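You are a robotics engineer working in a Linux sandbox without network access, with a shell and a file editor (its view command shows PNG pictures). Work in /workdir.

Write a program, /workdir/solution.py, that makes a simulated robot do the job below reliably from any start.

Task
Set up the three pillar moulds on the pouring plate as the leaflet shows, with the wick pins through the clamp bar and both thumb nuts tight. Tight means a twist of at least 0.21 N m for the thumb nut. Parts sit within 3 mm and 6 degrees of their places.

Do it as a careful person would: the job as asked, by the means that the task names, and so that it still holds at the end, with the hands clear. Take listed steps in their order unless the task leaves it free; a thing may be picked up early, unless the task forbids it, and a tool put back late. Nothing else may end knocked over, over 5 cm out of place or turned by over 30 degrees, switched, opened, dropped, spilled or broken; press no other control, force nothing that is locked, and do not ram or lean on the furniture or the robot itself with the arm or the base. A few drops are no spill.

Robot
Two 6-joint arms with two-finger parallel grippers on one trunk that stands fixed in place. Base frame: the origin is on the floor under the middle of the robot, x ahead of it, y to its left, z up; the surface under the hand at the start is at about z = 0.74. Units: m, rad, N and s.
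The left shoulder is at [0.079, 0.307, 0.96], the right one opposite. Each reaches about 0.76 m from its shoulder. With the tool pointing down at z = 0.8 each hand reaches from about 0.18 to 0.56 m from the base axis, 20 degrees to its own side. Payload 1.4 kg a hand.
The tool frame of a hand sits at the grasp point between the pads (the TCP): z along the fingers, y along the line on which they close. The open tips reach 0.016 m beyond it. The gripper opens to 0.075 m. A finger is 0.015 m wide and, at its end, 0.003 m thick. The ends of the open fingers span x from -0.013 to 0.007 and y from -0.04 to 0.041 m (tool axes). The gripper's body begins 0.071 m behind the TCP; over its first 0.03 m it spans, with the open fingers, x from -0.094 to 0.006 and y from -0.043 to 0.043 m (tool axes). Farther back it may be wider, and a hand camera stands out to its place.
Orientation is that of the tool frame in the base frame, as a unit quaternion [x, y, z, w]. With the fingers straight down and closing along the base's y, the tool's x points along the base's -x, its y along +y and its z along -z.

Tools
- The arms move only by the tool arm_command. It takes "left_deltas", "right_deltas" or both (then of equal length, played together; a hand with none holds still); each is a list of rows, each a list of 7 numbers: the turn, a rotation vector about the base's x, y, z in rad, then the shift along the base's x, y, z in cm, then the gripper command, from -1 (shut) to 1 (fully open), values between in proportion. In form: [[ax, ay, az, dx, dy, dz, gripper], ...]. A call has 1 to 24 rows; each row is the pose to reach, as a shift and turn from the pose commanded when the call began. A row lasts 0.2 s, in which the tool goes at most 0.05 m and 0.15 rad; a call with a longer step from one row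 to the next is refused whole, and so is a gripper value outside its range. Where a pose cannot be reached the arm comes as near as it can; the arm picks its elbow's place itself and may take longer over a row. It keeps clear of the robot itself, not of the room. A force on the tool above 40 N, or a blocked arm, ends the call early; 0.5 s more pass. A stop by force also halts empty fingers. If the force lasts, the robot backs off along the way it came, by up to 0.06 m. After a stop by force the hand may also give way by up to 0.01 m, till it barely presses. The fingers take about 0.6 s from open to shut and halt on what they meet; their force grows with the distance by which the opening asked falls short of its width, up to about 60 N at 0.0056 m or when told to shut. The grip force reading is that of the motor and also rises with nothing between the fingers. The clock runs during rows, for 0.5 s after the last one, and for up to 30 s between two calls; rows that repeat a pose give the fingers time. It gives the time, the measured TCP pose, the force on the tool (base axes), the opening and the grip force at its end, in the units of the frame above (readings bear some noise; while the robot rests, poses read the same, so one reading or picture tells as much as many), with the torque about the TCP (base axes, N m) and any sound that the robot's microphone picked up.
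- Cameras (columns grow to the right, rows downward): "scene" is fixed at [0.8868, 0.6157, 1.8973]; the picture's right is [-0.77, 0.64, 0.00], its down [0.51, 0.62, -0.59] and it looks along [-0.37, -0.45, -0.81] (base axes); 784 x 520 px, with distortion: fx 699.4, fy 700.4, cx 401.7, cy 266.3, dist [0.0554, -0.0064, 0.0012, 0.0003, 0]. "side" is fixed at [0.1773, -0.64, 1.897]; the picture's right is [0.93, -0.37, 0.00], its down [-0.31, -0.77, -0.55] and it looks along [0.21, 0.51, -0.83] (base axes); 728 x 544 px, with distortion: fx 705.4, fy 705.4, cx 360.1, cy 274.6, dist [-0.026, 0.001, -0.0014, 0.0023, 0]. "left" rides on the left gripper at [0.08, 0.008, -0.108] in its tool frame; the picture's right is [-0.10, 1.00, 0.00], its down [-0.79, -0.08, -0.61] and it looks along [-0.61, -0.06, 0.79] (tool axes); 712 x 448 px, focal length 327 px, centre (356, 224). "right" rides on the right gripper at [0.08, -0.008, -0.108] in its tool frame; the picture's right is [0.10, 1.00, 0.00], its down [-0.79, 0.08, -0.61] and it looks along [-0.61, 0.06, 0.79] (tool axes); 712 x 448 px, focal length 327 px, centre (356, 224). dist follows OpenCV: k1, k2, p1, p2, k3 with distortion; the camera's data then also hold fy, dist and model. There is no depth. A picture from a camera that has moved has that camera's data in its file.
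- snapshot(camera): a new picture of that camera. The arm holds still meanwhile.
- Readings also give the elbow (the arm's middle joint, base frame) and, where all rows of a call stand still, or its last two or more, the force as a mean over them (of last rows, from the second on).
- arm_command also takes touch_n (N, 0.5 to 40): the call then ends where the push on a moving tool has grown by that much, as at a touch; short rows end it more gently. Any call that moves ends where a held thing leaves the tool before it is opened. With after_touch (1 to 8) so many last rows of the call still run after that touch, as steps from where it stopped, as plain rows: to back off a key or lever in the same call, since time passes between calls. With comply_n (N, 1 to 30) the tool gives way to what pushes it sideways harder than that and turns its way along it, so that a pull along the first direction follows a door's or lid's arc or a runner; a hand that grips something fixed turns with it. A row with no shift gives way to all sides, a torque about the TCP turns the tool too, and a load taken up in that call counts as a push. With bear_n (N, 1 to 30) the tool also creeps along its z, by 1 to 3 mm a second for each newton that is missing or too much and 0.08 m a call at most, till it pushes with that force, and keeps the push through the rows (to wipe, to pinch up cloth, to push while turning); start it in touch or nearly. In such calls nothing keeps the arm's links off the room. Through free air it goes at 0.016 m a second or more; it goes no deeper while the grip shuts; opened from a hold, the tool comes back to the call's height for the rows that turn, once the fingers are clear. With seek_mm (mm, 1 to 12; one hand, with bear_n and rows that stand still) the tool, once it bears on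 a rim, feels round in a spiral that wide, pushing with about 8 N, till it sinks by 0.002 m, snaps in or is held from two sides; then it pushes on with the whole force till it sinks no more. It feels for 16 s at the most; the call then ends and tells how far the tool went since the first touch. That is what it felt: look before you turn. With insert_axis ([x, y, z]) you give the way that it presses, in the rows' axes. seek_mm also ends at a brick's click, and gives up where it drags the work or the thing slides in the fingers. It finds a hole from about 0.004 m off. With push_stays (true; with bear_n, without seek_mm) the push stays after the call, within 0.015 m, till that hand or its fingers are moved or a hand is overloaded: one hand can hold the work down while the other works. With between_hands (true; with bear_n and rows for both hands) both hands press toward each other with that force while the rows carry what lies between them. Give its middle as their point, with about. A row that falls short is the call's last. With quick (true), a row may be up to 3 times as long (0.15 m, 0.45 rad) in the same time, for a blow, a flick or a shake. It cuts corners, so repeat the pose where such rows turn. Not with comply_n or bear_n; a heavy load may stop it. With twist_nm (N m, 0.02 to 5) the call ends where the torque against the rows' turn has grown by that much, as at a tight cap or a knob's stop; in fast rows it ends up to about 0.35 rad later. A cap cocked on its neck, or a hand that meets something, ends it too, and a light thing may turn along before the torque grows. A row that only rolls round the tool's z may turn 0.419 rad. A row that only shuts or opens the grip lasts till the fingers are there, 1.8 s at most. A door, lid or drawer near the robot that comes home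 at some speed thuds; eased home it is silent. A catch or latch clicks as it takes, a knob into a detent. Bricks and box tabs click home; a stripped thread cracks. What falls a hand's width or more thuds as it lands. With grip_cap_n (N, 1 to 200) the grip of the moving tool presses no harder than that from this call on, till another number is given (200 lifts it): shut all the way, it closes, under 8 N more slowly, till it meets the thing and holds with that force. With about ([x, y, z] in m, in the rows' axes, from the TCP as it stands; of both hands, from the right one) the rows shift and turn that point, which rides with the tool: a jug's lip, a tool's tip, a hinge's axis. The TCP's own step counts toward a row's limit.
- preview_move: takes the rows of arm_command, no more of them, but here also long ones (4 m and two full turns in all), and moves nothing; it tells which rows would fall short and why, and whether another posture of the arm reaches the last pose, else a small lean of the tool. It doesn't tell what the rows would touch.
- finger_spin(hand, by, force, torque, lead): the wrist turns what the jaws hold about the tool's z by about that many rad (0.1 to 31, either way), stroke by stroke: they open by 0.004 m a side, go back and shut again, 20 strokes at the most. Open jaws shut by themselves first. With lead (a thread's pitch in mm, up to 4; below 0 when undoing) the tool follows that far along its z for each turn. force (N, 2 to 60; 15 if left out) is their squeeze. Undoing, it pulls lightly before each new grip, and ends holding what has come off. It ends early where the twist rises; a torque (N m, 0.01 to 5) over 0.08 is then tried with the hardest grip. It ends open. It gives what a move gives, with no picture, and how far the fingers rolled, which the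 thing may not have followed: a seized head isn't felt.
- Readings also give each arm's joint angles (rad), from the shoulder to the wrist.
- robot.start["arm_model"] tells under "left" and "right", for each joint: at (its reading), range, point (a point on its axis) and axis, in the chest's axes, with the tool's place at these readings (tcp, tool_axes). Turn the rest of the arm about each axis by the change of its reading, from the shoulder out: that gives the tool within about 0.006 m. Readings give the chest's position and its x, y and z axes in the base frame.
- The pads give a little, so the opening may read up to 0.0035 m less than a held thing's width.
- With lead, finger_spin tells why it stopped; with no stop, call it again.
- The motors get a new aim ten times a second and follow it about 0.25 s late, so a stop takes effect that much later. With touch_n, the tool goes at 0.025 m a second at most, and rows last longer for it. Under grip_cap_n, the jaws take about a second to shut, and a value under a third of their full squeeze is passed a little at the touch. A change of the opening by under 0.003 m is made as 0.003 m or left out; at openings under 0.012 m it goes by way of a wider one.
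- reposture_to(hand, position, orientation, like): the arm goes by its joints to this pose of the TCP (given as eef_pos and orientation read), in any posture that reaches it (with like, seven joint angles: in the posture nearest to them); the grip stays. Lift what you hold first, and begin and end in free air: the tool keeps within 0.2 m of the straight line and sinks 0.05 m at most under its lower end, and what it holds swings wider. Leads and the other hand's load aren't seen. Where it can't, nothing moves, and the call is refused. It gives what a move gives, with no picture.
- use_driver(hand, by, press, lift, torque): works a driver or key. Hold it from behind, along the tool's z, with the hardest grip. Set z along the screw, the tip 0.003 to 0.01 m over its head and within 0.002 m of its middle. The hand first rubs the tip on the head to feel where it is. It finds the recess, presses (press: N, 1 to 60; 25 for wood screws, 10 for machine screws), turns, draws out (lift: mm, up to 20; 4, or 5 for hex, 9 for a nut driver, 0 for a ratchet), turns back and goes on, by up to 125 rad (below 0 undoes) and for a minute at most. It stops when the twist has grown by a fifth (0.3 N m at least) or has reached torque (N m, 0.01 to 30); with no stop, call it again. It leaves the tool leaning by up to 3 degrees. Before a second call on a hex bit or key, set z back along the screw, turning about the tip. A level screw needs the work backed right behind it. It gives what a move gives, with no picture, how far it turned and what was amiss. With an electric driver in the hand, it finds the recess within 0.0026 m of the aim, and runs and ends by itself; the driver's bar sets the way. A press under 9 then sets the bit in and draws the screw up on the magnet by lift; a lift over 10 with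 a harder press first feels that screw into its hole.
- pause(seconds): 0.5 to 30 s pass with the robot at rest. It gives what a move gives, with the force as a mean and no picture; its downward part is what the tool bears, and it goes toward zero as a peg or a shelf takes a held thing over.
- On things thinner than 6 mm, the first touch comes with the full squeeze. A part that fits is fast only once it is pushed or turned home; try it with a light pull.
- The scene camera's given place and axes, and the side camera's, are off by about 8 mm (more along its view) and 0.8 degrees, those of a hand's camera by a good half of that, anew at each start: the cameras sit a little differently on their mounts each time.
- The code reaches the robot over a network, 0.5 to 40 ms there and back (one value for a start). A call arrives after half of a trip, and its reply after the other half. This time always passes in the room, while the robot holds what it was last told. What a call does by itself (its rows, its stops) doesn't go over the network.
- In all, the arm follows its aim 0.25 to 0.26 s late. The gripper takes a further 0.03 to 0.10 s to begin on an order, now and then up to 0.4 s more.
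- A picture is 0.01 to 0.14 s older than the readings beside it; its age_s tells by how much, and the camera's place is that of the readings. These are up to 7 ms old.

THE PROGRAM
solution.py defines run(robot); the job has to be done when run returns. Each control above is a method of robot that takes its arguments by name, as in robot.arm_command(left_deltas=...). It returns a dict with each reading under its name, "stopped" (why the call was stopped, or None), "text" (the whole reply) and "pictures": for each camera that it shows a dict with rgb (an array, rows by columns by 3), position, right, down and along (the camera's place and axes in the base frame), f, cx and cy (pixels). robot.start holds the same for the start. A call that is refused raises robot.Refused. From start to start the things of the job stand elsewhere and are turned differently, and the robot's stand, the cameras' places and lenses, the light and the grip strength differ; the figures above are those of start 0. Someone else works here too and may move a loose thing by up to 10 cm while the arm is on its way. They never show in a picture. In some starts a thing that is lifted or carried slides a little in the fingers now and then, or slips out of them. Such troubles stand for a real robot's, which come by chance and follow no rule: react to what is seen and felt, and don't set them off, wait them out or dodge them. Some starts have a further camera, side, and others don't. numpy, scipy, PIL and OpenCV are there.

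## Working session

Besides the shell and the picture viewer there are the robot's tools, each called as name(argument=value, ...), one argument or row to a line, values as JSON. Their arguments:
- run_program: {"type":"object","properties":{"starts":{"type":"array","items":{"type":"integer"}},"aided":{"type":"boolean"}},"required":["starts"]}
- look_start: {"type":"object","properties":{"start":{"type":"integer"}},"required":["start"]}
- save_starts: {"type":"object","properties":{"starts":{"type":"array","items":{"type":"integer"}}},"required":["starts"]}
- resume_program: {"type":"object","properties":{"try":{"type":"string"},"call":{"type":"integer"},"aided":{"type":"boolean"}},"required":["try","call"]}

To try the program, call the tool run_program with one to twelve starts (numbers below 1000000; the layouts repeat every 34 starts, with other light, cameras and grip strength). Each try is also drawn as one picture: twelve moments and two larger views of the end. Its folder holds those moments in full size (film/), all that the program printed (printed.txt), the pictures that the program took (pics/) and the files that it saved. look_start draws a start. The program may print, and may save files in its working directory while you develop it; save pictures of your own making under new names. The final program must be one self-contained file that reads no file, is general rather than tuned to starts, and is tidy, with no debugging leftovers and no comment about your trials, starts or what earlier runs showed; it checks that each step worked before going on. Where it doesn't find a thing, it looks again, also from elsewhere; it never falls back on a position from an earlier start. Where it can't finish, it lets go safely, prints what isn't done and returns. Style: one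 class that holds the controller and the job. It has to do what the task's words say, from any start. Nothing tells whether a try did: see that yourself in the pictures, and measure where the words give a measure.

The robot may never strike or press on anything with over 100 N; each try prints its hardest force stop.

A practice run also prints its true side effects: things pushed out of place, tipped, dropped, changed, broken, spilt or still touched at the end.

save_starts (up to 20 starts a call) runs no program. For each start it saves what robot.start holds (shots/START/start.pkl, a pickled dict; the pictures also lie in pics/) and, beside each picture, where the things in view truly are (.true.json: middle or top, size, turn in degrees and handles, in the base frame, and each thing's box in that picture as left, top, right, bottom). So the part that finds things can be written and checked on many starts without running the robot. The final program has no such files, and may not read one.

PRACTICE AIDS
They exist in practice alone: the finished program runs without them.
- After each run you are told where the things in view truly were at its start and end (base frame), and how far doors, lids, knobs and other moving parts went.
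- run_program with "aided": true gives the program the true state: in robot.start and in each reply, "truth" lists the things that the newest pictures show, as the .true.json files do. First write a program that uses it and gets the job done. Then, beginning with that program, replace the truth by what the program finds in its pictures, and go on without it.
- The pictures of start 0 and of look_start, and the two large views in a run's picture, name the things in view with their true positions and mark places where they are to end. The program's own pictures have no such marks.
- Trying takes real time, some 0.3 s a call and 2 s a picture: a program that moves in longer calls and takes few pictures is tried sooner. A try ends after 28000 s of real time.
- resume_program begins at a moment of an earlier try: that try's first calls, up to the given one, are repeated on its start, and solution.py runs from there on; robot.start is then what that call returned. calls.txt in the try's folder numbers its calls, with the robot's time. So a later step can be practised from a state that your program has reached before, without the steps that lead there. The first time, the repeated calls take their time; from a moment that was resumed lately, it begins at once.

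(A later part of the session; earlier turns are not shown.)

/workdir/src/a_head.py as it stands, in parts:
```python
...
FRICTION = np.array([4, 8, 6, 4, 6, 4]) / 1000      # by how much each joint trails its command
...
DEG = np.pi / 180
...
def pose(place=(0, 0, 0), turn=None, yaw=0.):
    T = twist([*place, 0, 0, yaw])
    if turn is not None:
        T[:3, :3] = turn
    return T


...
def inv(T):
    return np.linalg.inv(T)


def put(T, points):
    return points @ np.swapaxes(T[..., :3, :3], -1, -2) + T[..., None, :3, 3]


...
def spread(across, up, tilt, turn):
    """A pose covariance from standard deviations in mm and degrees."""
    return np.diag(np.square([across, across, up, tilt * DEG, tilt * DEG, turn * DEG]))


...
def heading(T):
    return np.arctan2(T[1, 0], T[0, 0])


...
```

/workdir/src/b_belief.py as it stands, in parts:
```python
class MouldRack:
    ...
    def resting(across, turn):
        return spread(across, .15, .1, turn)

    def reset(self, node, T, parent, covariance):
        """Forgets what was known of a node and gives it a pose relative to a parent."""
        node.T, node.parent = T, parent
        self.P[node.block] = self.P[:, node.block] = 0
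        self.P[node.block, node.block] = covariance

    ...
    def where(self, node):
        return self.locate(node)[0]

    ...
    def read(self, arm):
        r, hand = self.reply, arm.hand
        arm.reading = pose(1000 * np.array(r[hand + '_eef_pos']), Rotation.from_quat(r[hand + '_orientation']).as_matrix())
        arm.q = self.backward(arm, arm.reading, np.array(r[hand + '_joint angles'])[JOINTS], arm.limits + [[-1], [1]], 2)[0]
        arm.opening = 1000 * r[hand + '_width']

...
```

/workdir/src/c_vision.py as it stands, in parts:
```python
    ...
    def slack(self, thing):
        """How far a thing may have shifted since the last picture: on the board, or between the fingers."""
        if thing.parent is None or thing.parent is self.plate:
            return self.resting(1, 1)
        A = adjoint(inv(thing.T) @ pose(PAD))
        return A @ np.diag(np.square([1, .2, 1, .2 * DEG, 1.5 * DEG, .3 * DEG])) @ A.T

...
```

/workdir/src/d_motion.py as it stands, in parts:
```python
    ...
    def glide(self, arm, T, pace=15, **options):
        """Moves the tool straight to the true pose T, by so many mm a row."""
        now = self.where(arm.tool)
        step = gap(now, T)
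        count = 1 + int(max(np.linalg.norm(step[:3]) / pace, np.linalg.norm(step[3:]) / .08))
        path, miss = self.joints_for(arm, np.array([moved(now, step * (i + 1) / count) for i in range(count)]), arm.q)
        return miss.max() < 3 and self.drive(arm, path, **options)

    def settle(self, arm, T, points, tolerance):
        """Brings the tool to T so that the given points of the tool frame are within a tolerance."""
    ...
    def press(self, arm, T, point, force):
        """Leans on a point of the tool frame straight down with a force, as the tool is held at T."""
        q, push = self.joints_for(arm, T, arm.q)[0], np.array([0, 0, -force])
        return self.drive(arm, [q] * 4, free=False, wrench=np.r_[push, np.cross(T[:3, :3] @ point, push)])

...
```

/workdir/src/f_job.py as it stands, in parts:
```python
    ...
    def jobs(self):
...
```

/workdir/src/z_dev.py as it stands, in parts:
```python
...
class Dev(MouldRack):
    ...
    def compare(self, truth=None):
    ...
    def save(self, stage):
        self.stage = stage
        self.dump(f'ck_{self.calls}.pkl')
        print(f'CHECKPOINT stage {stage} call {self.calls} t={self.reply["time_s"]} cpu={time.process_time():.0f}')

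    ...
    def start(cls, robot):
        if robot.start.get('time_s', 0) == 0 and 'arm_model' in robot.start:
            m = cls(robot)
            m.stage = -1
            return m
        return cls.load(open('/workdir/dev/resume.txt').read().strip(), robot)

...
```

```bash
cd /workdir; cat src/d_motion.py src/e_plan.py src/f_job.py
```

```text
    # ---- Moving ----

    def call(self, tool, **arguments):
        self.reply = getattr(self.robot, tool)(**arguments)
        for arm in self.arms.values():
            self.read(arm)

    def play(self, arm, aims, **options):
        """Plays commanded poses as rows. Returns whether the arm got through them all."""
        rows, last = [], arm.aim
        for aim in aims:
            step = gap(last, aim)
            count = 1 + int(max(np.linalg.norm(step[:3]) / 48, np.linalg.norm(step[3:]) / .145))
            rows += [moved(last, step * (i + 1) / count) for i in range(count)]
            last = aim
        for chunk in np.array_split(np.array(rows), (len(rows) + 23) // 24):
            steps = gap(arm.aim, chunk)
            deltas = np.c_[steps[:, 3:], steps[:, :3] / 10, np.full(len(steps), 2 * arm.grip / OPEN - 1)]
            self.call('arm_command', **{arm.hand + '_deltas': deltas.tolist()}, **options)
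            if self.reply['stopped'] or any('reach' in key for key in self.reply):
                arm.aim = arm.reading
                return False
            arm.aim = chunk[-1]
        return True

    def drive(self, arm, path, free=True, wrench=np.zeros(6), **options):
        """Leads the joints along a path, with each command ahead of its joint by the joint's friction.

        free: nothing is touched on the way, so that what is missing at the end tells of the arm's lag.
        wrench: the force and torque (N, N mm) that the tool is to exert at the end.
        """
        commands, sense, last = [], np.zeros(6), arm.q
        extra = wrench @ self.forward(arm, path[-1])[1] / 1000 / STIFFNESS
        for i, q in enumerate(path):
            sense = np.where(np.abs(q - last) > 7e-4, np.sign(q - last), sense)
            commands.append(q + arm.sag + sense * arm.friction + extra * (i + 1) / len(path))
            last = q
        aims = self.forward(arm, np.clip(commands + commands[-1:] * (len(path) > 2), *arm.limits))[0]
        done = self.play(arm, aims, **options)
        if done and free:
            arm.sag = np.clip(arm.sag + .5 * (last - arm.q), -.06, .06)
            arm.friction = np.clip(arm.friction + .2 * sense * (last - arm.q), FRICTION / 3, FRICTION * 3)
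        return done

    def glide(self, arm, T, pace=15, **options):
        """Moves the tool straight to the true pose T, by so many mm a row."""
        now = self.where(arm.tool)
        step = gap(now, T)
        count = 1 + int(max(np.linalg.norm(step[:3]) / pace, np.linalg.norm(step[3:]) / .08))
        path, miss = self.joints_for(arm, np.array([moved(now, step * (i + 1) / count) for i in range(count)]), arm.q)
        return miss.max() < 3 and self.drive(arm, path, **options)

    def settle(self, arm, T, points, tolerance):
        """Brings the tool to T so that the given points of the tool frame are within a tolerance."""
        for attempt in range(10):
            off = (put(self.where(arm.tool), points) - put(T, points)) * [1, 1, .7]
            if np.linalg.norm(off, axis=1).max() < tolerance * (1 + attempt / 12):
                return True
            if not self.glide(arm, T):
                break
        return False

    def press(self, arm, T, point, force):
        """Leans on a point of the tool frame straight down with a force, as the tool is held at T."""
        q, push = self.joints_for(arm, T, arm.q)[0], np.array([0, 0, -force])
        return self.drive(arm, [q] * 4, free=False, wrench=np.r_[push, np.cross(T[:3, :3] @ point, push)])

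    def jaws(self, arm, opening, **options):
        arm.grip = min(opening, OPEN)
        self.play(arm, [arm.aim] * 2, **options)

    def surroundings(self, skip):
        """All that a hand has to keep clear of, as convex bodies and as points."""
        things = [(t.shape, self.where(t)) for t in self.things if t is not skip]
        bodies = [carried(W, body) for shape, W in things for body, _ in shape.bodies] + [np.array([[0, 0, 1, BOARD]]), TRUNK]
        if self.site is not None:
            bodies.append(carried(self.site, LEAFLET))
        return Record(bodies=bodies, cloud=np.vstack([put(W, shape.cloud) for shape, W in things] + [np.zeros((1, 3))]))

    @staticmethod
    def room(poses, opening, load, around):
        """How far a hand and its load stay from the surroundings at each tool pose."""
        hand = gripper(round(opening))
        bodies, cloud = [faces + [0, 0, 0, 3 * (i > 3)] for i, faces in enumerate(hand.faces)], hand.cloud
        if load is not None:
            bodies += [carried(load.T, body) for body, _ in load.shape.bodies]
            cloud = np.vstack([cloud, put(load.T, load.shape.cloud)])
        return np.array([min(apart(bodies, put(inv(T), around.cloud)), apart(around.bodies, put(T, cloud))) for T in poses])

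    def route(self, arm, goal):
        """The lowest arch of joint angles that leads clear of all things to the goal."""
        around, best = self.surroundings(arm.load), (-np.inf, None)
        around.bodies += [carried(self.where(self.other(arm).tool), faces + [0, 0, 0, 20]) for faces in gripper(OPEN).faces]
        up = [np.r_[q[0], -.1, 1.4, 1.3, q[4:]] - q for q in (arm.q, goal)]
        s = np.linspace(0, 1, 41)[:, None]
        for first, second in sorted(np.ndindex(6, 6), key=lambda pair: sum(pair) + max(pair)):
            knots = arm.q, arm.q + .28 * first * up[0], goal + .28 * second * up[1], goal
            curve = sum(w * s ** i * (1 - s) ** (3 - i) * knot for i, (w, knot) in enumerate(zip((1, 3, 3, 1), knots)))
            poses = self.true_pose(arm, curve)
            steps = gap(poses[:-1], poses[1:])
            length = np.r_[0, np.cumsum(np.linalg.norm(steps * [1, 1, 1, 300, 300, 300], axis=1) + 1e-6)]
            room = self.room(poses, max(arm.grip, arm.opening), arm.load, around)
            need = np.minimum(20, np.minimum(room[0] + .15 * length, room[-1] + .15 * (length[-1] - length)) - 2)
            spare = (room - need).min() if room.min() > min(3, room[0] - .5, room[-1] - .5) else -np.inf
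            if spare > best[0]:
                t = np.linspace(0, 1, 4 + int(length[-1] / 26))[1:]
                best = spare, np.transpose([np.interp(length[-1] * t * t * (3 - 2 * t), length, joint) for joint in curve.T])
            if spare > 0:
                break
        return best[1]

    def travel(self, arm, goal):
        """Takes an arm through free air to joint angles."""
        path = self.route(arm, goal)
        return path is not None and self.drive(arm, path)

    def reach(self, arm, T):
        """Takes the tool through free air to the true pose T, with the other arm out of the way."""
        self.park(self.other(arm))
        goal, miss = self.joints_for(arm, T)
        return miss < 3 and self.travel(arm, goal)

    def park(self, arm):
        goal = np.array([-.7, -.1, 1.7, 1.35, 1.57, 0])
        return np.abs(arm.q - goal).max() < .1 or self.travel(arm, goal)

    # ---- Planning ----

    def strain(self, arm, poses):
        """How awkward tool poses are for an arm; infinite where it can't take them."""
        q, miss = self.joints_for(arm, poses)
        edge = np.minimum(q - arm.limits[0], arm.limits[1] - q)
        cost = np.exp(-edge / .15).sum(-1) + .08 * q[..., 5] ** 2 + .4 * (q[..., 4] - np.pi / 2) ** 2
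        return np.where((miss < .5) & (edge.min(-1) > .06), cost, np.inf)

    def stance(self, arm, thing, W, link, rise, opening):
        """The best way for a hand to stand at a part's pose W: its cost, and the turn of the part that goes with it.

        link: the tool's pose in the part's frame. The hand also has to get rise above that, and to back away.
        """
        turns = alike(thing.shape)
        at = W @ turns @ link
        poses = np.array([at, shifted(at, [0, 0, rise]), at @ pose([0, 0, -BACK / 2]), at @ pose([0, 0, -BACK])])
        costs, best = self.strain(arm, poses.reshape(-1, 4, 4)).reshape(4, -1).max(0), (np.inf, None)
        around = self.surroundings(thing)
        for k in np.argsort(costs):
            if costs[k] >= best[0]:
                break
            room = self.room(poses[:, k], opening, None, around).min()
            if room > .3:
                best = min(best, (costs[k] + .1 * max(0, 8 - room), turns[k]), key=lambda b: b[0])
        return best

    def plan(self, thing, seat, rise):
        """The hand and the grip with which a part can both be picked up and be set down at the pose seat."""
        shape, best = thing.shape, Record(cost=np.inf)
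        for tilt in np.arange(0, 61, 10) * DEG:
            for along in (0, -30, 30) if shape.sides == 2 else (0,):
                link, price = grip(shape, tilt, along), 2 * tilt + abs(along) / 50
                for arm in self.arms.values() if price < best.cost else ():
                    cost = price + self.stance(arm, thing, seat, link, rise, shape.width + 6)[0]
                    if cost < best.cost:
                        more, turn = self.stance(arm, thing, self.where(thing), link, 20, shape.width + 18)
                        if cost + more < best.cost:
                            best = Record(cost=cost + more, arm=arm, link=link, turn=turn, tilt=tilt)
        return best

    # ---- Handling ----

    @staticmethod
    def seen(thing):
        return thing.score is not None and thing.score > GOOD

    def pick(self, thing, plan):
        """Takes a part and lifts it clear. Returns whether it is in the hand."""
        arm, shape = plan.arm, thing.shape

        def target(back):
            return self.where(thing) @ plan.turn @ plan.link @ pose([0, 0, -back])

        arm.grip = min(shape.width + 30, OPEN)
        if not self.reach(arm, target(BACK)):
            return False
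        self.look(arm)
        if not self.seen(thing):
            return False
        arm.grip = min(shape.width + 18, OPEN)
        self.glide(arm, target(16))
        self.look(arm)
        if not self.seen(thing) or not self.settle(arm, target(0), PAD[None], .7):
            return False
        self.jaws(arm, 0, grip_cap_n=10 if shape.soft else 40)
        if not (.6 * shape.width if shape.soft else max(shape.width - 4.5, .5)) < arm.opening < shape.width + 2.5:
            return False
        if shape.soft:
            thing.shape = squeezed(shape, (arm.opening + 1.3) / shape.width)
        ideal = inv(plan.link)
        off = gap(ideal, inv(self.where(arm.tool)) @ self.where(thing) @ plan.turn) * [1, 0, 1, 0, 1, 0]
        self.reset(thing, moved(ideal, off), arm.tool, 0)
        self.P[thing.block, thing.block] = self.slack(thing) / 2
        arm.load = thing
        self.glide(arm, shifted(self.where(arm.tool), [0, 0, 20]), pace=8)
        return True

    def insert(self, arm, base, seat, entry, over):
        """Sets the held part into its seat, a pose in the frame of the thing base.

        entry: the height above the seat at which the part meets its guide, over: that from which it comes down.
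        """
        thing = arm.load
        cost, turn = self.stance(arm, thing, self.where(base) @ seat, inv(thing.T), over, thing.shape.width + 6)
        if turn is None:
            return False

        def target(height):
            return self.where(base) @ seat @ turn @ pose([0, 0, height]) @ inv(thing.T)

        def feet():
            return put(thing.T, thing.shape.feet)

        if not self.reach(arm, target(over)):
            return False
        self.look(arm)
        if over > entry + 30:
            self.glide(arm, target(entry + 14))
            self.look(arm)
        for attempt in range(4):
            self.glide(arm, target(entry + 5), pace=5)
            self.look(arm)
            self.settle(arm, target(entry + 2.5), feet(), .6)
            self.glide(arm, target(-1), pace=3, free=False)
            off = gap(self.where(base) @ seat @ turn, self.where(thing))
            print('  lowered', off[:3], off[3:] / DEG, self.reply[arm.hand + '_ft_force'], arm.opening)
            self.press(arm, target(-1), thing.T[:3, 3], 7)
            off = gap(self.where(base) @ seat @ turn, self.where(thing))
            print('  inserted', off[:3], off[3:] / DEG, self.reply[arm.hand + '_ft_force'], arm.opening)
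            if off[2] < 1.5:
                break
        else:
            return False
        self.look(arm)
        off = gap(self.where(base) @ seat @ turn, self.where(thing))
        print('  seen at', off[:3], off[3:] / DEG)
        self.release(arm, inv(self.where(self.plate)) @ self.where(base) @ seat @ turn, self.plate)
        return self.seen(thing)

    def release(self, arm, T, parent):
        """Lets go of the held part, which then lies at T in the parent's frame, backs away and looks at it."""
        thing = arm.load
        self.drive(arm, [arm.q], free=False)
        self.jaws(arm, thing.shape.width + 6)
        arm.load, thing.shape = None, self.kit[thing.name]
        self.reset(thing, T, parent, spread(.5, .2, .2, 1))
        self.glide(arm, self.where(arm.tool) @ pose([0, 0, -BACK]), pace=12)
        self.look(arm)

    def mount(self, name, base, seat, entry, over):
        thing = min((t for t in self.things if t.name == name and t.parent is None), key=lambda t: np.linalg.norm(self.where(t)[:3, 3] - self.where(base)[:3, 3]))
        plan = self.plan(thing, self.where(base) @ seat, over)
        print(name, 'plan', plan.cost, plan.arm.hand, plan.tilt / DEG)
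        if not (self.pick(thing, plan) and self.insert(plan.arm, base, seat, entry, over)):
            raise RuntimeError(name)
        off = gap(inv(self.where(self.plate)) @ self.where(base) @ seat, thing.T)
        print('  released at', off[:3], off[3:] / DEG)
        return thing

    def survey(self):
        for arm in self.arms.values():
            arm.mounted = self.see_fingers(self.view(arm, self.reply['pictures'][arm.hand]))
        self.plate = self.find_plate()
        self.site = self.where(self.plate)
        self.find(put(self.site, np.array([[0, -110, 0.]]))[0])

    def seal(self, form):
        return next(t for t in self.things if t.name == form + ' seal')

    def jobs(self):
        for form, (_, _, x) in POCKETS.items():
            yield partial(self.mount, form + ' seal', self.plate, pose([x, 0, 12]), 5, 22)
        for form in POCKETS:
            yield partial(self.mount, 'wick pin', self.seal(form), pose([0, 0, 12]), 8, 25)
        for form in POCKETS:
            yield partial(self.mount, form + ' tube', self.seal(form), pose([0, 0, 12]), 8, 118)
        yield partial(self.mount, 'clamp bar', self.plate, pose([0, 0, 109]), 33.5, 48)
        for x in STUDS:
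            yield partial(self.mount, 'collar', self.plate, pose([x, 0, 121]), 21.5, 38)
```

```bash
cd /workdir; cat src/z_dev.py; cat dev/mk.sh dev/x2.py; ls dev runs
```

```text
import time, pickle, os
np.set_printoptions(precision=2, suppress=True, linewidth=220)
NM = lambda n: n.replace(' mould', '').replace('pouring ', '').replace('nylon ', '')


class Dev(MouldRack):
    calls = 0

    def __init__(self, robot):
        super().__init__(robot)
        self.truth = {}
        self.note(robot.start)

    def note(self, r):
        self.now = r.get('truth') or []

    def call(self, tool, **k):
        super().call(tool, **k)
        self.calls += 1
        ex = {a: b for a, b in self.reply.items() if 'reach' in a or 'sound' in a}
        if self.reply['stopped'] or ex:
            print('   !', self.calls, tool, self.reply['stopped'], ex)

    def look(self, arm):
        t0 = time.process_time()
        r = self.robot.snapshot(camera=arm.hand)
        self.calls += 1
        self.note(r)
        if os.path.exists('/workdir/dev/dump'):
            self.dump(f'lk_{self.calls}.pkl', hand=arm.hand, picture=r['pictures'][arm.hand])
        real, self.robot = self.robot, Record(snapshot=lambda camera: r)
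        C0 = self.where(arm.camera)
        try:
            view = super().look(arm)
        finally:
            self.robot = real
        d = gap(C0, self.where(arm.camera))
        print(f"  look {self.calls} {arm.hand} t={self.reply['time_s']} al={view.aligned}", d[:3].round(1), (d[3:] / DEG).round(1),
              ' '.join(f"{t.name[0]}{t.name.split()[-1][:2]}{t.score:.2f}" for t in self.things if t.score is not None), round(time.process_time() - t0, 1))
        return view

    def adopt(self, view, finds):
        print('  finds', [(f.name, round(float(f.fit.score), 2), (self.where(view.arm.camera) @ f.seen)[:2, 3].round().tolist()) for f in sorted(finds, key=lambda f: -f.fit.score)], round(time.process_time()))
        super().adopt(view, finds)

    def compare(self, truth=None):
        for t in self.things:
            W = self.where(t)
            c = put(W, t.shape.middle)[0]
            cands = [x for x in (truth or self.now) if NM(x['name']) == t.name]
            if cands:
                x = min(cands, key=lambda x: np.linalg.norm(1000 * np.array(x['centre']) - c))
                print('   cmp', t.name, c.round(1), (c - 1000 * np.array(x['centre'])).round(1), round(heading(W) / DEG, 1), x.get('yaw'), x.get('tilt'))

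    def dump(self, name, **more):
        shapes = [t.shape for t in self.things]
        for t in self.things:
            t.shape = None if t.shape is self.kit[t.name] else t.shape
        d = {k: v for k, v in self.__dict__.items() if k not in ('robot', 'kit')}
        d['reply'] = {k: v for k, v in self.reply.items() if k != 'pictures'}
        pickle.dump({**d, **more}, open(name, 'wb'))
        for t, shape in zip(self.things, shapes):
            t.shape = shape

    def save(self, stage):
        self.stage = stage
        self.dump(f'ck_{self.calls}.pkl')
        print(f'CHECKPOINT stage {stage} call {self.calls} t={self.reply["time_s"]} cpu={time.process_time():.0f}')

    @classmethod
    def load(cls, name, robot=None):
        m = cls.__new__(cls)
        m.__dict__.update(pickle.load(open(name, 'rb')))
        m.robot, m.kit = robot, kit()
        for t in m.things:
            t.shape = t.shape if t.shape and t.parent is not None and t.parent is not m.plate else m.kit[t.name]
        return m

    @classmethod
    def start(cls, robot):
        if robot.start.get('time_s', 0) == 0 and 'arm_model' in robot.start:
            m = cls(robot)
            m.stage = -1
            return m
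        return cls.load(open('/workdir/dev/resume.txt').read().strip(), robot)

    def press(self, arm, T, point, force):
        ok = super().press(arm, T, point, force)
        qc = self.backward(arm, arm.aim, arm.q, arm.limits, 6)[0]
        w = np.r_[self.reply[arm.hand + '_ft_force'], 1000 * np.array(self.reply[arm.hand + '_wrist_torque'])]
        print('  press lag', (1000 * (qc - arm.q)).round(), 'tau', -w @ self.forward(arm, arm.q)[1] / 1000)
        return ok

    def settle(self, arm, T, points, tolerance):
        n = self.calls
        ok = super().settle(arm, T, points, tolerance)
        print('  settle', ok, self.calls - n, (put(self.where(arm.tool), points) - put(T, points)).round(1).tolist(), 'sag', (1000 * arm.sag).round(), 'fr', (1000 * arm.friction).round())
        return ok

    def jaws(self, arm, opening, **k):
        super().jaws(arm, opening, **k)
        print('  jaws', opening, round(arm.opening, 1), self.reply[arm.hand + '_finger_force'], self.reply['time_s'])
#!/bin/bash
# usage: mk.sh experiment-file
cd /workdir; cat src/[a-y]_*.py src/z_dev.py $1 > solution.py; python3 -c "import ast;ast.parse(open('/workdir/solution.py').read())"


def run(robot):
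    m = Dev.start(robot)
    if m.stage < 0:
        m.survey()
        m.save(0)
    for i, job in enumerate(m.jobs()):
        if i >= m.stage:
            job()
            m.save(i + 1)
    m.compare()
dev:
armcls.txt
base.py
dump
feas.py
fing.pkl
fing.py
j1.py
j2.py
j3.py
kin.py
lk.py
mk.sh
mont.py
o1.py
p1.py
resume.txt
sheet.py
t1.py
t2.py
t3.py
t4.py
t5.py
t6.py
t7.py
t8.py
t8b.py
t8c.py
t9.py
tab.py
tri.py
vis0.py
ws.py
x1.py
x2.py
x3.py
x4.py
zoom.py

runs:
003_start7
004_start0
005_start0
006_start0
007_start21
008_start21
009_start21
010_start0
011_start21
012_start21
013_start21
014_start21
015_start21
016_start21
```

```bash
cd /workdir; python3 - <<'E'
import re
p='src/d_motion.py'; s=open(p).read()
s=s.replace('''            arm.sag = np.clip(arm.sag + .5 * (last - arm.q), -.06, .06)
            arm.friction = np.clip(arm.friction + .2 * sense * (last - arm.q), FRICTION / 3, FRICTION * 3)
''','''            arm.sag = np.clip(arm.sag + .35 * (last - arm.q), -.06, .06)
            arm.friction = np.clip(arm.friction + .06 * sense * (last - arm.q), FRICTION / 3, FRICTION * 2)
''')
old=s[s.index('    def settle('):s.index('    def press(')]
new='''    def settle(self, arm, T, points, across, up=2.):
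        """Brings the tool to T, so that the given points of the tool frame are off by less than across and up."""
        for attempt in range(14):
            off = put(self.where(arm.tool), points) - put(T, points)
            if max(np.linalg.norm(off[:, :2], axis=1).max() / across, np.abs(off[:, 2]).max() / up) < 1 + attempt / 8:
                return True
            if not self.glide(arm, T):
                break
        return False

'''
s=s.replace(old,new)
open(p,'w').write(s)
p='src/z_dev.py'; s=open(p).read()
s=s.replace("def settle(self, arm, T, points, tolerance):","def settle(self, arm, T, points, *a):").replace("super().settle(arm, T, points, tolerance)","super().settle(arm, T, points, *a)")
open(p,'w').write(s)
p='src/c_vision.py'; s=open(p).read()
s=s.replace('''        if thing.parent is None or thing.parent is self.plate:
            return self.resting(1, 1)
''','''        if thing.placed:
            return np.zeros((6, 6))
        if thing.parent is None or thing.parent is self.plate:
            return self.resting(1, 1)
''')
open(p,'w').write(s)
p='src/f_job.py'; s=open(p).read()
s=s.replace('''        print('  released at', off[:3], off[3:] / DEG)
''','''        print('  released at', off[:3], off[3:] / DEG)
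        self.reset(thing, pose((inv(self.where(self.plate)) @ self.where(base) @ seat)[:3, 3], yaw=heading(thing.T)), self.plate, spread(.2, .05, .05, .5))
        thing.placed = True
''')
open(p,'w').write(s)
E
cat > dev/x5.py <<'E'


def run(robot):
    m = Dev.start(robot)
    for t in m.things:
        if t.parent is m.plate:
            x = min((-78, 0, 78), key=lambda x: abs(x - t.T[0, 3]))
            m.reset(t, pose([x, 0, 12 if 'seal' in t.name else 24], yaw=heading(t.T)), m.plate, spread(.2, .05, .05, .5))
            t.placed = True
    for i, job in enumerate(m.jobs()):
        if i >= m.stage:
            job()
            m.save(i + 1)
    m.compare()
E
dev/mk.sh dev/x5.py; echo /workdir/runs/015_start21/ck_202.pkl > dev/resume.txt
```

```text
(no output)
```

resume_program(
  try="015_start21",
  call=202,
  aided=true,
)

```text
start 21: the program crashed; ended at 445 s after 98 calls; force stops 0; side effects: mr bar is still touched; picture: runs/017_start21/film.png
truly, at the start (base frame, m): pouring plate middle [0.455, 0.129, 0.822], turned -89.0 degrees; hexagon seal middle [0.391, 0.358, 0.761], turned -89.0 degrees; wick pin middle [0.49, 0.45, 0.805], turned -89.0 degrees; hexagon mould tube middle [0.3, -0.104, 0.793], turned -89.0 degrees; round seal middle [0.291, 0.356, 0.761], turned -89.0 degrees; wick pin middle [0.39, 0.448, 0.805], turned -89.0 degrees; round mould tube middle [0.5, -0.1, 0.793], turned -89.0 degrees; square seal middle [0.491, 0.36, 0.761], turned -89.0 degrees; wick pin middle [0.29, 0.446, 0.805], turned -89.0 degrees; square mould tube middle [0.4, -0.102, 0.793], turned -89.0 degrees; clamp bar middle [0.305, 0.126, 0.757], turned -89.0 degrees; nylon collar middle [0.301, -0.194, 0.755], turned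 -89.0 degrees; nylon collar middle [0.366, -0.193, 0.755], turned -89.0 degrees; thumb nut middle [0.436, -0.191, 0.758], turned -89.0 degrees; thumb nut middle [0.506, -0.19, 0.758], turned -89.0 degrees; lavender pane middle [0.553, 0.62, 0.807], turned -90.0 degrees
truly, at the end (base frame, m): pouring plate middle [0.456, 0.129, 0.822], turned -89.0 degrees; hexagon seal middle [0.454, 0.207, 0.773], turned -149.0 degrees; wick pin middle [0.454, 0.207, 0.829], turned -155.0 degrees; hexagon mould tube middle [0.454, 0.207, 0.818], turned -89.0 degrees; round seal middle [0.456, 0.13, 0.774], turned -178.0 degrees; wick pin middle [0.456, 0.128, 0.83], turned -142.0 degrees; round mould tube middle [0.455, 0.129, 0.818], turned -68.0 degrees; square seal middle [0.457, 0.051, 0.773], turned -89.0 degrees; wick pin middle [0.457, 0.051, 0.829], turned -146.0 degrees; square mould tube middle [0.457, 0.051, 0.818], turned 2.0 degrees; clamp bar middle [0.455, 0.128, 0.9], turned -87.0 degrees; nylon collar middle [0.301, -0.194, 0.755], turned -89.0 degrees; nylon collar middle [0.366, -0.193, 0.755], turned -89.0 degrees; thumb nut middle [0.436, -0.191, 0.758], turned -89.0 degrees; thumb nut middle [0.506, -0.19, 0.758], turned -89.0 degrees; pillar mould work board middle [0.395, 0.128, 0.745], turned -89.0 degrees
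 [-0.1 -0.7 -0.5] [-0.2  0.  -0.1] ppl0.65 cba0.74 stu0.65 rtu0.65 0.3
  look 262 left t=399.0 al=True [0.1 0.1 0.5] [ 0.1 -0.1  0.2] ppl0.63 cba0.74 stu0.71 0.3
  settle True 1 [[0.7, 0.0, 0.8]] sag [ 2. -0.  0. -4.  1.  1.] fr [2. 6. 3. 4. 4. 4.]
  jaws 0 21.5 33.3 402.3
  look 267 left t=407.2 al=True [-0.4  0.3 -1. ] [-0.1  0.  -0.2] ppl0.63 cba0.73 rtu0.59 0.2
  look 269 left t=408.4 al=True [ 0.  -0.  -0.2] [-0.  0.  0.] ppl0.60 cba0.74 rtu0.61 0.2
  settle True 4 [[0.4, -0.2, 1.1], [0.7, -0.2, 1.2]] sag [ 1. -3.  2. -6. -0.  1.] fr [2. 5. 3. 4. 4. 3.]
  lowered [ 1.38 -1.15 32.04] [-0.81 -1.97  0.06] [-1.7, -0.6, 14.9] 21.5
  press lag [ -1. 100.  51. -58. -10.  -6.] tau [-0.17  7.41  3.53 -1.09 -0.02 -0.19]
  inserted [ 1.1  -0.83 31.  ] [-1.13 -2.29  0.17] [-4.3, 1.4, 18.7] 21.5
  look 277 left t=417.8 al=True [0.1 0.1 0. ] [-0. -0.  0.] ppl0.66 cba0.73 rtu0.60 0.2
  settle True 5 [[-0.2, -0.7, 0.6], [-0.7, -0.7, 0.0]] sag [-0. -2.  1. -5.  0.  1.] fr [1. 5. 2. 3. 4. 3.]
  lowered [ 1.44 -0.8  31.88] [-0.98 -2.18  0.03] [-0.9, 0.2, 13.7] 21.5
  press lag [  1.  92.  63. -68.  -5.  -3.] tau [-0.07  7.84  4.34 -0.5  -0.05 -0.09]
  inserted [ 1.5  -0.59 31.16] [-0.98 -2.02  0.02] [-2.0, 0.7, 19.4] 21.5
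  look 286 left t=428.0 al=True [0.4 0.5 0. ] [ 0.1 -0.1 -0. ] ppl0.66 cba0.72 rtu0.54 0.2
  settle True 7 [[0.3, -0.8, -1.1], [-0.4, -0.8, -0.5]] sag [ 1. -5.  1. -4.  0.  2.] fr [1. 5. 2. 2. 4. 3.]
  lowered [ 1.18 -0.46 31.61] [-1.06 -2.02 -0.03] [-1.4, 0.3, 13.3] 21.5
  press lag [  1.  95.  53. -59.  -4.   3.] tau [-0.09  8.08  4.6  -0.4  -0.04 -0.06]
  inserted [ 1.05 -0.96 31.15] [-0.98 -2.27 -0.01] [-1.6, 0.5, 20.0] 21.5
  look 297 left t=439.5 al=True [-0.2 -0.5 -0.1] [-0.1  0.1 -0. ] ppl0.59 cba0.74 rtu0.61 0.2
  settle True 1 [[0.5, -0.3, 0.3], [0.1, -0.3, 1.3]] sag [ 2. -4. -5. -1.  1.  3.] fr [1. 5. 2. 2. 4. 3.]
  lowered [ 1.64 -1.14 31.99] [-1.11 -2.26 -0.07] [-1.7, 0.5, 12.2] 21.5
  press lag [  1.  93.  53. -59.  -2.   4.] tau [-0.29  7.37  3.96 -0.6   0.02 -0.07]
  inserted [ 1.52 -1.11 31.17] [-1.04 -2.17  0.  ] [-2.6, 0.5, 18.3] 21.5
Traceback (most recent call last):
  File "solution.py", line 1130, in run
    job()
    ~~~^^
  File "solution.py", line 988, in mount
    raise RuntimeError(name)
RuntimeError: clamp bar
```

```bash
cd /workdir; cat runs/017_start21/printed.txt | head -60; ls runs/017_start21 runs/017_start21/pics | head -80
```

```text
round tube plan 1.3070511319754705 left 29.999999999999996
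  look 204 left t=324.6 al=True [0.5 0.7 1.2] [ 0.4 -0.   0.1] stu0.75 rtu0.71 cco0.69 tnu0.57 tnu0.69 0.3
  look 206 left t=326.4 al=True [ 0.4  0.5 -0.6] [ 0.   0.1 -0.1] stu0.73 rtu0.70 tnu0.61 tnu0.68 0.2
  settle True 7 [[0.9, -0.9, 2.1]] sag [ 2. -0.  9. -8.  2. -0.] fr [2. 7. 3. 2. 2. 4.]
  jaws 0 49.2 33.6 334.6
  look 217 left t=342.6 al=True [-0.7 -0.8  0.5] [-0.3 -0.  -0.2] ppl0.68 stu0.73 rtu0.73 sse0.67 wpi0.62 0.3
  look 219 left t=345.1 al=True [ 0.3 -0.4 -0. ] [ 0.1 -0.2  0. ] ppl0.69 rse0.66 rtu0.72 sse0.64 wpi0.60 htu0.71 0.3
  look 221 left t=346.4 al=True [-0.3 -0.1  0.2] [ 0. -0. -0.] ppl0.65 rse0.64 rtu0.70 sse0.65 wpi0.63 htu0.72 0.3
  settle True 3 [[0.4, -0.2, 1.1], [0.4, -0.2, 1.1]] sag [  0.  -5.   1. -13.   2.  -0.] fr [2. 7. 4. 3. 2. 4.]
  lowered [-0.93  0.5   1.3 ] [-0.14 -0.03 -0.  ] [0.3, 1.1, 2.3] 49.2
  press lag [-2. 42. 24. 30. -2. -1.] tau [-0.18  2.78  1.76  0.25 -0.05  0.02]
  inserted [-2.03  0.33  0.06] [ 0.39  0.13 -0.09] [-1.0, -0.1, 7.3] 49.2
  look 227 left t=352.4 al=True [ 0.2 -0.  -0.2] [-0.  0.  0.] ppl0.66 rtu0.70 sse0.63 wpi0.63 htu0.46 0.4
  seen at [ 1.12  0.08 -0.1 ] [ 0.26  0.09 -0.65]
  jaws 56 56.3 0.1 354.6
  look 231 left t=356.6 al=True [0.5 0.2 0. ] [-0.   0.   0.1] ppl0.67 stu0.68 rtu0.69 sse0.67 wpi0.65 htu0.72 0.3
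  released at [-0.28 -0.33 -0.19] [ 1.12  1.29 59.63]
CHECKPOINT stage 8 call 231 t=356.6 cpu=5
square tube plan 1.5280343987856673 left 29.999999999999996
  look 233 left t=361.9 al=True [0.1 0.6 0.2] [ 0.2 -0.2  0.1] stu0.70 tnu0.66 tnu0.70 0.2
  look 235 left t=363.6 al=True [ 0.3 -0.1 -0. ] [ 0.  -0.1 -0.1] stu0.72 tnu0.64 tnu0.69 0.2
  settle True 1 [[0.5, 0.4, -0.3]] sag [ 1. -1.  0. -6.  3.  2.] fr [2. 7. 4. 4. 3. 4.]
  jaws 0 41.5 33.8 366.9
  look 241 left t=374.9 al=True [-0.5 -0.6  0.6] [-0.2 -0.  -0.1] ppl0.72 stu0.70 rtu0.66 htu0.72 0.2
  look 243 left t=377.3 al=True [ 0.4  1.2 -0.9] [-0.  -0.1 -0.1] ppl0.64 stu0.71 rtu0.52 sse0.63 htu0.72 tnu0.68 0.3
  look 245 left t=378.6 al=True [0.2 0.8 0.4] [ 0.1 -0.1 -0.1] ppl0.66 stu0.69 rtu0.49 htu0.67 tnu0.68 0.4
  settle True 6 [[-0.8, -0.0, -0.3], [-0.8, -0.0, -0.3]] sag [ 2. -6. -3. -8.  6.  1.] fr [2. 6. 3. 3. 3. 4.]
  lowered [0.99 2.66 1.25] [ 0.45 -0.17  0.02] [-0.2, 0.3, -1.6] 41.5
  press lag [  2.  40.  25.  25. -19.  10.] tau [ 0.63  3.21  1.51  0.   -0.38  0.12]
  inserted [-1.3   1.42 -1.11] [ 0.51  0.08 -0.21] [-1.3, 2.6, 7.5] 41.5
  look 254 left t=386.8 al=True [ 0.9 -0.4  0.2] [-0.2 -0.1  0.1] ppl0.65 stu0.69 rtu0.52 htu0.66 tnu0.64 0.4
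  seen at [-0.16  0.62 -0.71] [ 0.31 -0.07 -0.22]
  jaws 48 47.5 0.1 389.1
  look 258 left t=391.1 al=True [-1.1 -0.9  0.1] [0.1 0.3 0.1] ppl0.64 stu0.71 rtu0.58 htu0.72 0.3
  released at [-0.7  -0.75 -0.13] [ 0.31 -0.09 -0.04]
CHECKPOINT stage 9 call 258 t=391.1 cpu=8
clamp bar plan 2.1329022674075997 left 10.0
  look 260 left t=397.1 al=True [-0.1 -0.7 -0.5] [-0.2  0.  -0.1] ppl0.65 cba0.74 stu0.65 rtu0.65 0.3
  look 262 left t=399.0 al=True [0.1 0.1 0.5] [ 0.1 -0.1  0.2] ppl0.63 cba0.74 stu0.71 0.3
  settle True 1 [[0.7, 0.0, 0.8]] sag [ 2. -0.  0. -4.  1.  1.] fr [2. 6. 3. 4. 4. 4.]
  jaws 0 21.5 33.3 402.3
  look 267 left t=407.2 al=True [-0.4  0.3 -1. ] [-0.1  0.  -0.2] ppl0.63 cba0.73 rtu0.59 0.2
  look 269 left t=408.4 al=True [ 0.  -0.  -0.2] [-0.  0.  0.] ppl0.60 cba0.74 rtu0.61 0.2
  settle True 4 [[0.4, -0.2, 1.1], [0.7, -0.2, 1.2]] sag [ 1. -3.  2. -6. -0.  1.] fr [2. 5. 3. 4. 4. 3.]
  lowered [ 1.38 -1.15 32.04] [-0.81 -1.97  0.06] [-1.7, -0.6, 14.9] 21.5
  press lag [ -1. 100.  51. -58. -10.  -6.] tau [-0.17  7.41  3.53 -1.09 -0.02 -0.19]
  inserted [ 1.1  -0.83 31.  ] [-1.13 -2.29  0.17] [-4.3, 1.4, 18.7] 21.5
  look 277 left t=417.8 al=True [0.1 0.1 0. ] [-0. -0.  0.] ppl0.66 cba0.73 rtu0.60 0.2
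  settle True 5 [[-0.2, -0.7, 0.6], [-0.7, -0.7, 0.0]] sag [-0. -2.  1. -5.  0.  1.] fr [1. 5. 2. 3. 4. 3.]
  lowered [ 1.44 -0.8  31.88] [-0.98 -2.18  0.03] [-0.9, 0.2, 13.7] 21.5
  press lag [  1.  92.  63. -68.  -5.  -3.] tau [-0.07  7.84  4.34 -0.5  -0.05 -0.09]
  inserted [ 1.5  -0.59 31.16] [-0.98 -2.02  0.02] [-2.0, 0.7, 19.4] 21.5
  look 286 left t=428.0 al=True [0.4 0.5 0. ] [ 0.1 -0.1 -0. ] ppl0.66 cba0.72 rtu0.54 0.2
  settle True 7 [[0.3, -0.8, -1.1], [-0.4, -0.8, -0.5]] sag [ 1. -5.  1. -4.  0.  2.] fr [1. 5. 2. 2. 4. 3.]
  lowered [ 1.18 -0.46 31.61] [-1.06 -2.02 -0.03] [-1.4, 0.3, 13.3] 21.5
  press lag [  1.  95.  53. -59.  -4.   3.] tau [-0.09  8.08  4.6  -0.4  -0.04 -0.06]
  inserted [ 1.05 -0.96 31.15] [-0.98 -2.27 -0.01] [-1.6, 0.5, 20.0] 21.5
  look 297 left t=439.5 al=True [-0.2 -0.5 -0.1] [-0.1  0.1 -0. ] ppl0.59 cba0.74 rtu0.61 0.2
  settle True 1 [[0.5, -0.3, 0.3], [0.1, -0.3, 1.3]] sag [ 2. -4. -5. -1.  1.  3.] fr [1. 5. 2. 2. 4. 3.]
  lowered [ 1.64 -1.14 31.99] [-1.11 -2.26 -0.07] [-1.7, 0.5, 12.2] 21.5
runs/017_start21:
calls.txt
ck_231.pkl
ck_258.pkl
film
film.png
lk_204.pkl
lk_206.pkl
lk_217.pkl
lk_219.pkl
lk_221.pkl
lk_227.pkl
lk_231.pkl
lk_233.pkl
lk_235.pkl
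lk_241.pkl
lk_243.pkl
lk_245.pkl
lk_254.pkl
lk_258.pkl
lk_260.pkl
lk_262.pkl
lk_267.pkl
lk_269.pkl
lk_277.pkl
lk_286.pkl
lk_297.pkl
pics
printed.txt
solution.py

runs/017_start21/pics:
242_left.json
242_left.png
244_left.json
244_left.png
246_left.json
246_left.png
258_left.json
258_left.png
260_left.json
260_left.png
262_left.json
262_left.png
268_left.json
268_left.png
272_left.json
272_left.png
275_left.json
275_left.png
277_left.json
277_left.png
283_left.json
283_left.png
285_left.json
285_left.png
287_left.json
287_left.png
297_left.json
297_left.png
301_left.json
301_left.png
303_left.json
303_left.png
305_left.json
305_left.png
311_left.json
311_left.png
313_left.json
313_left.png
321_left.json
321_left.png
331_left.json
331_left.png
342_left.json
342_left.png
```

View /workdir/runs/017_start21/film.png

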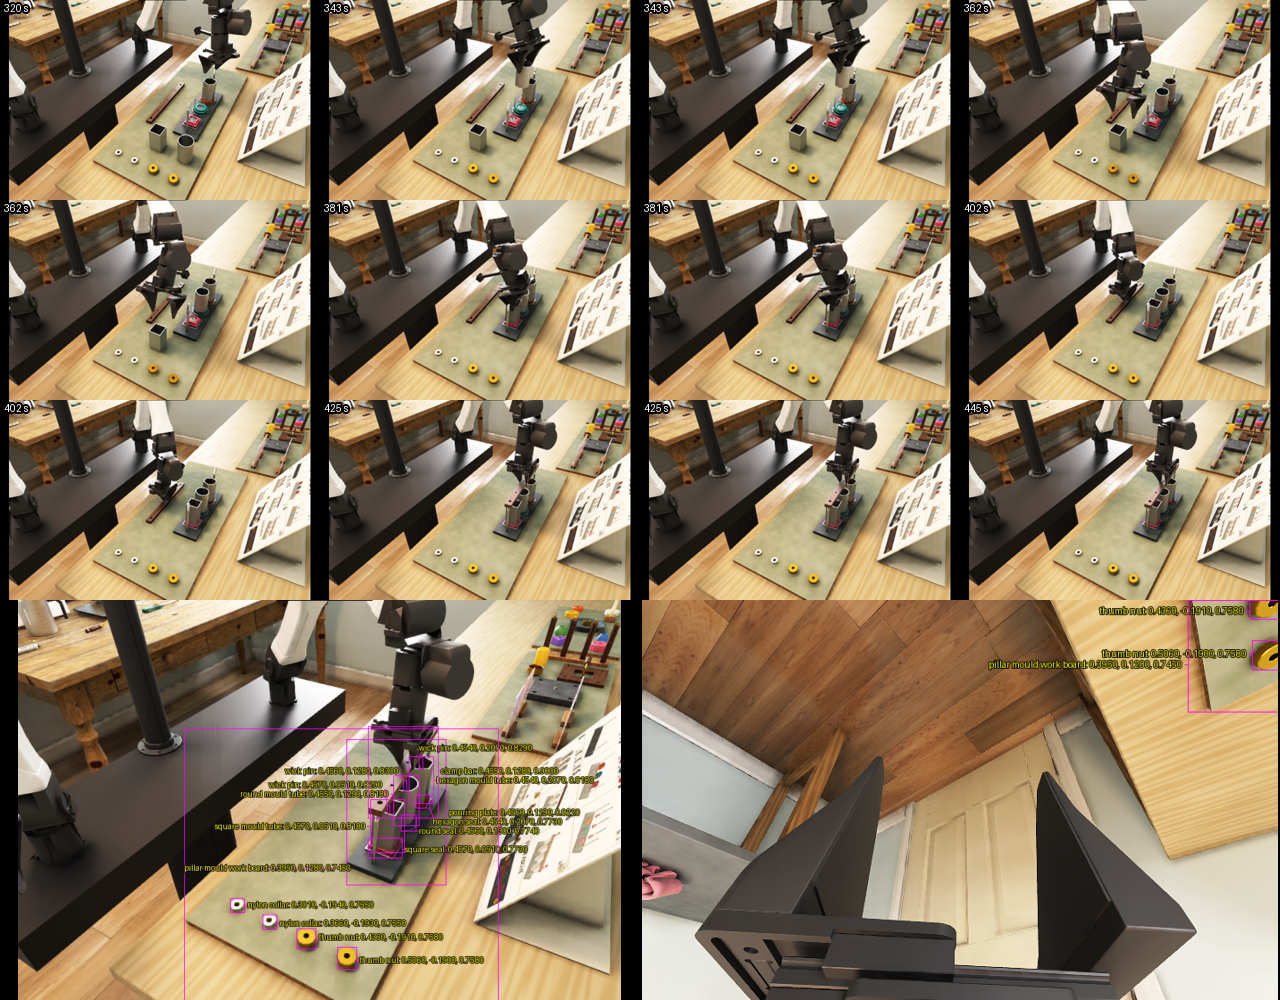

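```bash
cd /workdir; cat dev/lk.py; python3 dev/lk.py runs/017_start21/lk_297.pkl
```

```text
import sys,glob
exec(''.join(open(f).read() for f in sorted(glob.glob('/workdir/src/[a-z]_*.py'))))
def draw(m,view,things=None,scale=2):
    im=cv2.resize(np.clip(view.image,0,255).astype('uint8'),None,fx=scale,fy=scale,interpolation=cv2.INTER_CUBIC)
    for t in things or m.things:
        T=m.expect(view,t)[0]; e=m.outline(view,t.shape,m.blockers(view,t),T)
        for u,v in m.pixels(view,put(T,e.points)): cv2.circle(im,(int((u+.5)*scale),int((v+.5)*scale)),1,(255,0,0) if t.score is None or t.score<.5 else (0,255,0),-1)
    return im
def replay(f):
    m=Dev.load(f); a=m.arms[m.hand]; v=m.view(a,m.picture); return m,a,v
if __name__=='__main__':
    out=[]
    for f in sys.argv[1:]:
        m,a,v=replay(f); m.study(v); print([(t.name,round(t.score,2)) for t in m.things if t.score is not None])
        out.append(draw(m,v)[::-1,::-1])
    cv2.imwrite('/workdir/v/m.png',np.vstack(out)[...,::-1])
[('plate', np.float64(0.59)), ('clamp bar', np.float64(0.74)), ('round tube', np.float64(0.61))]
```

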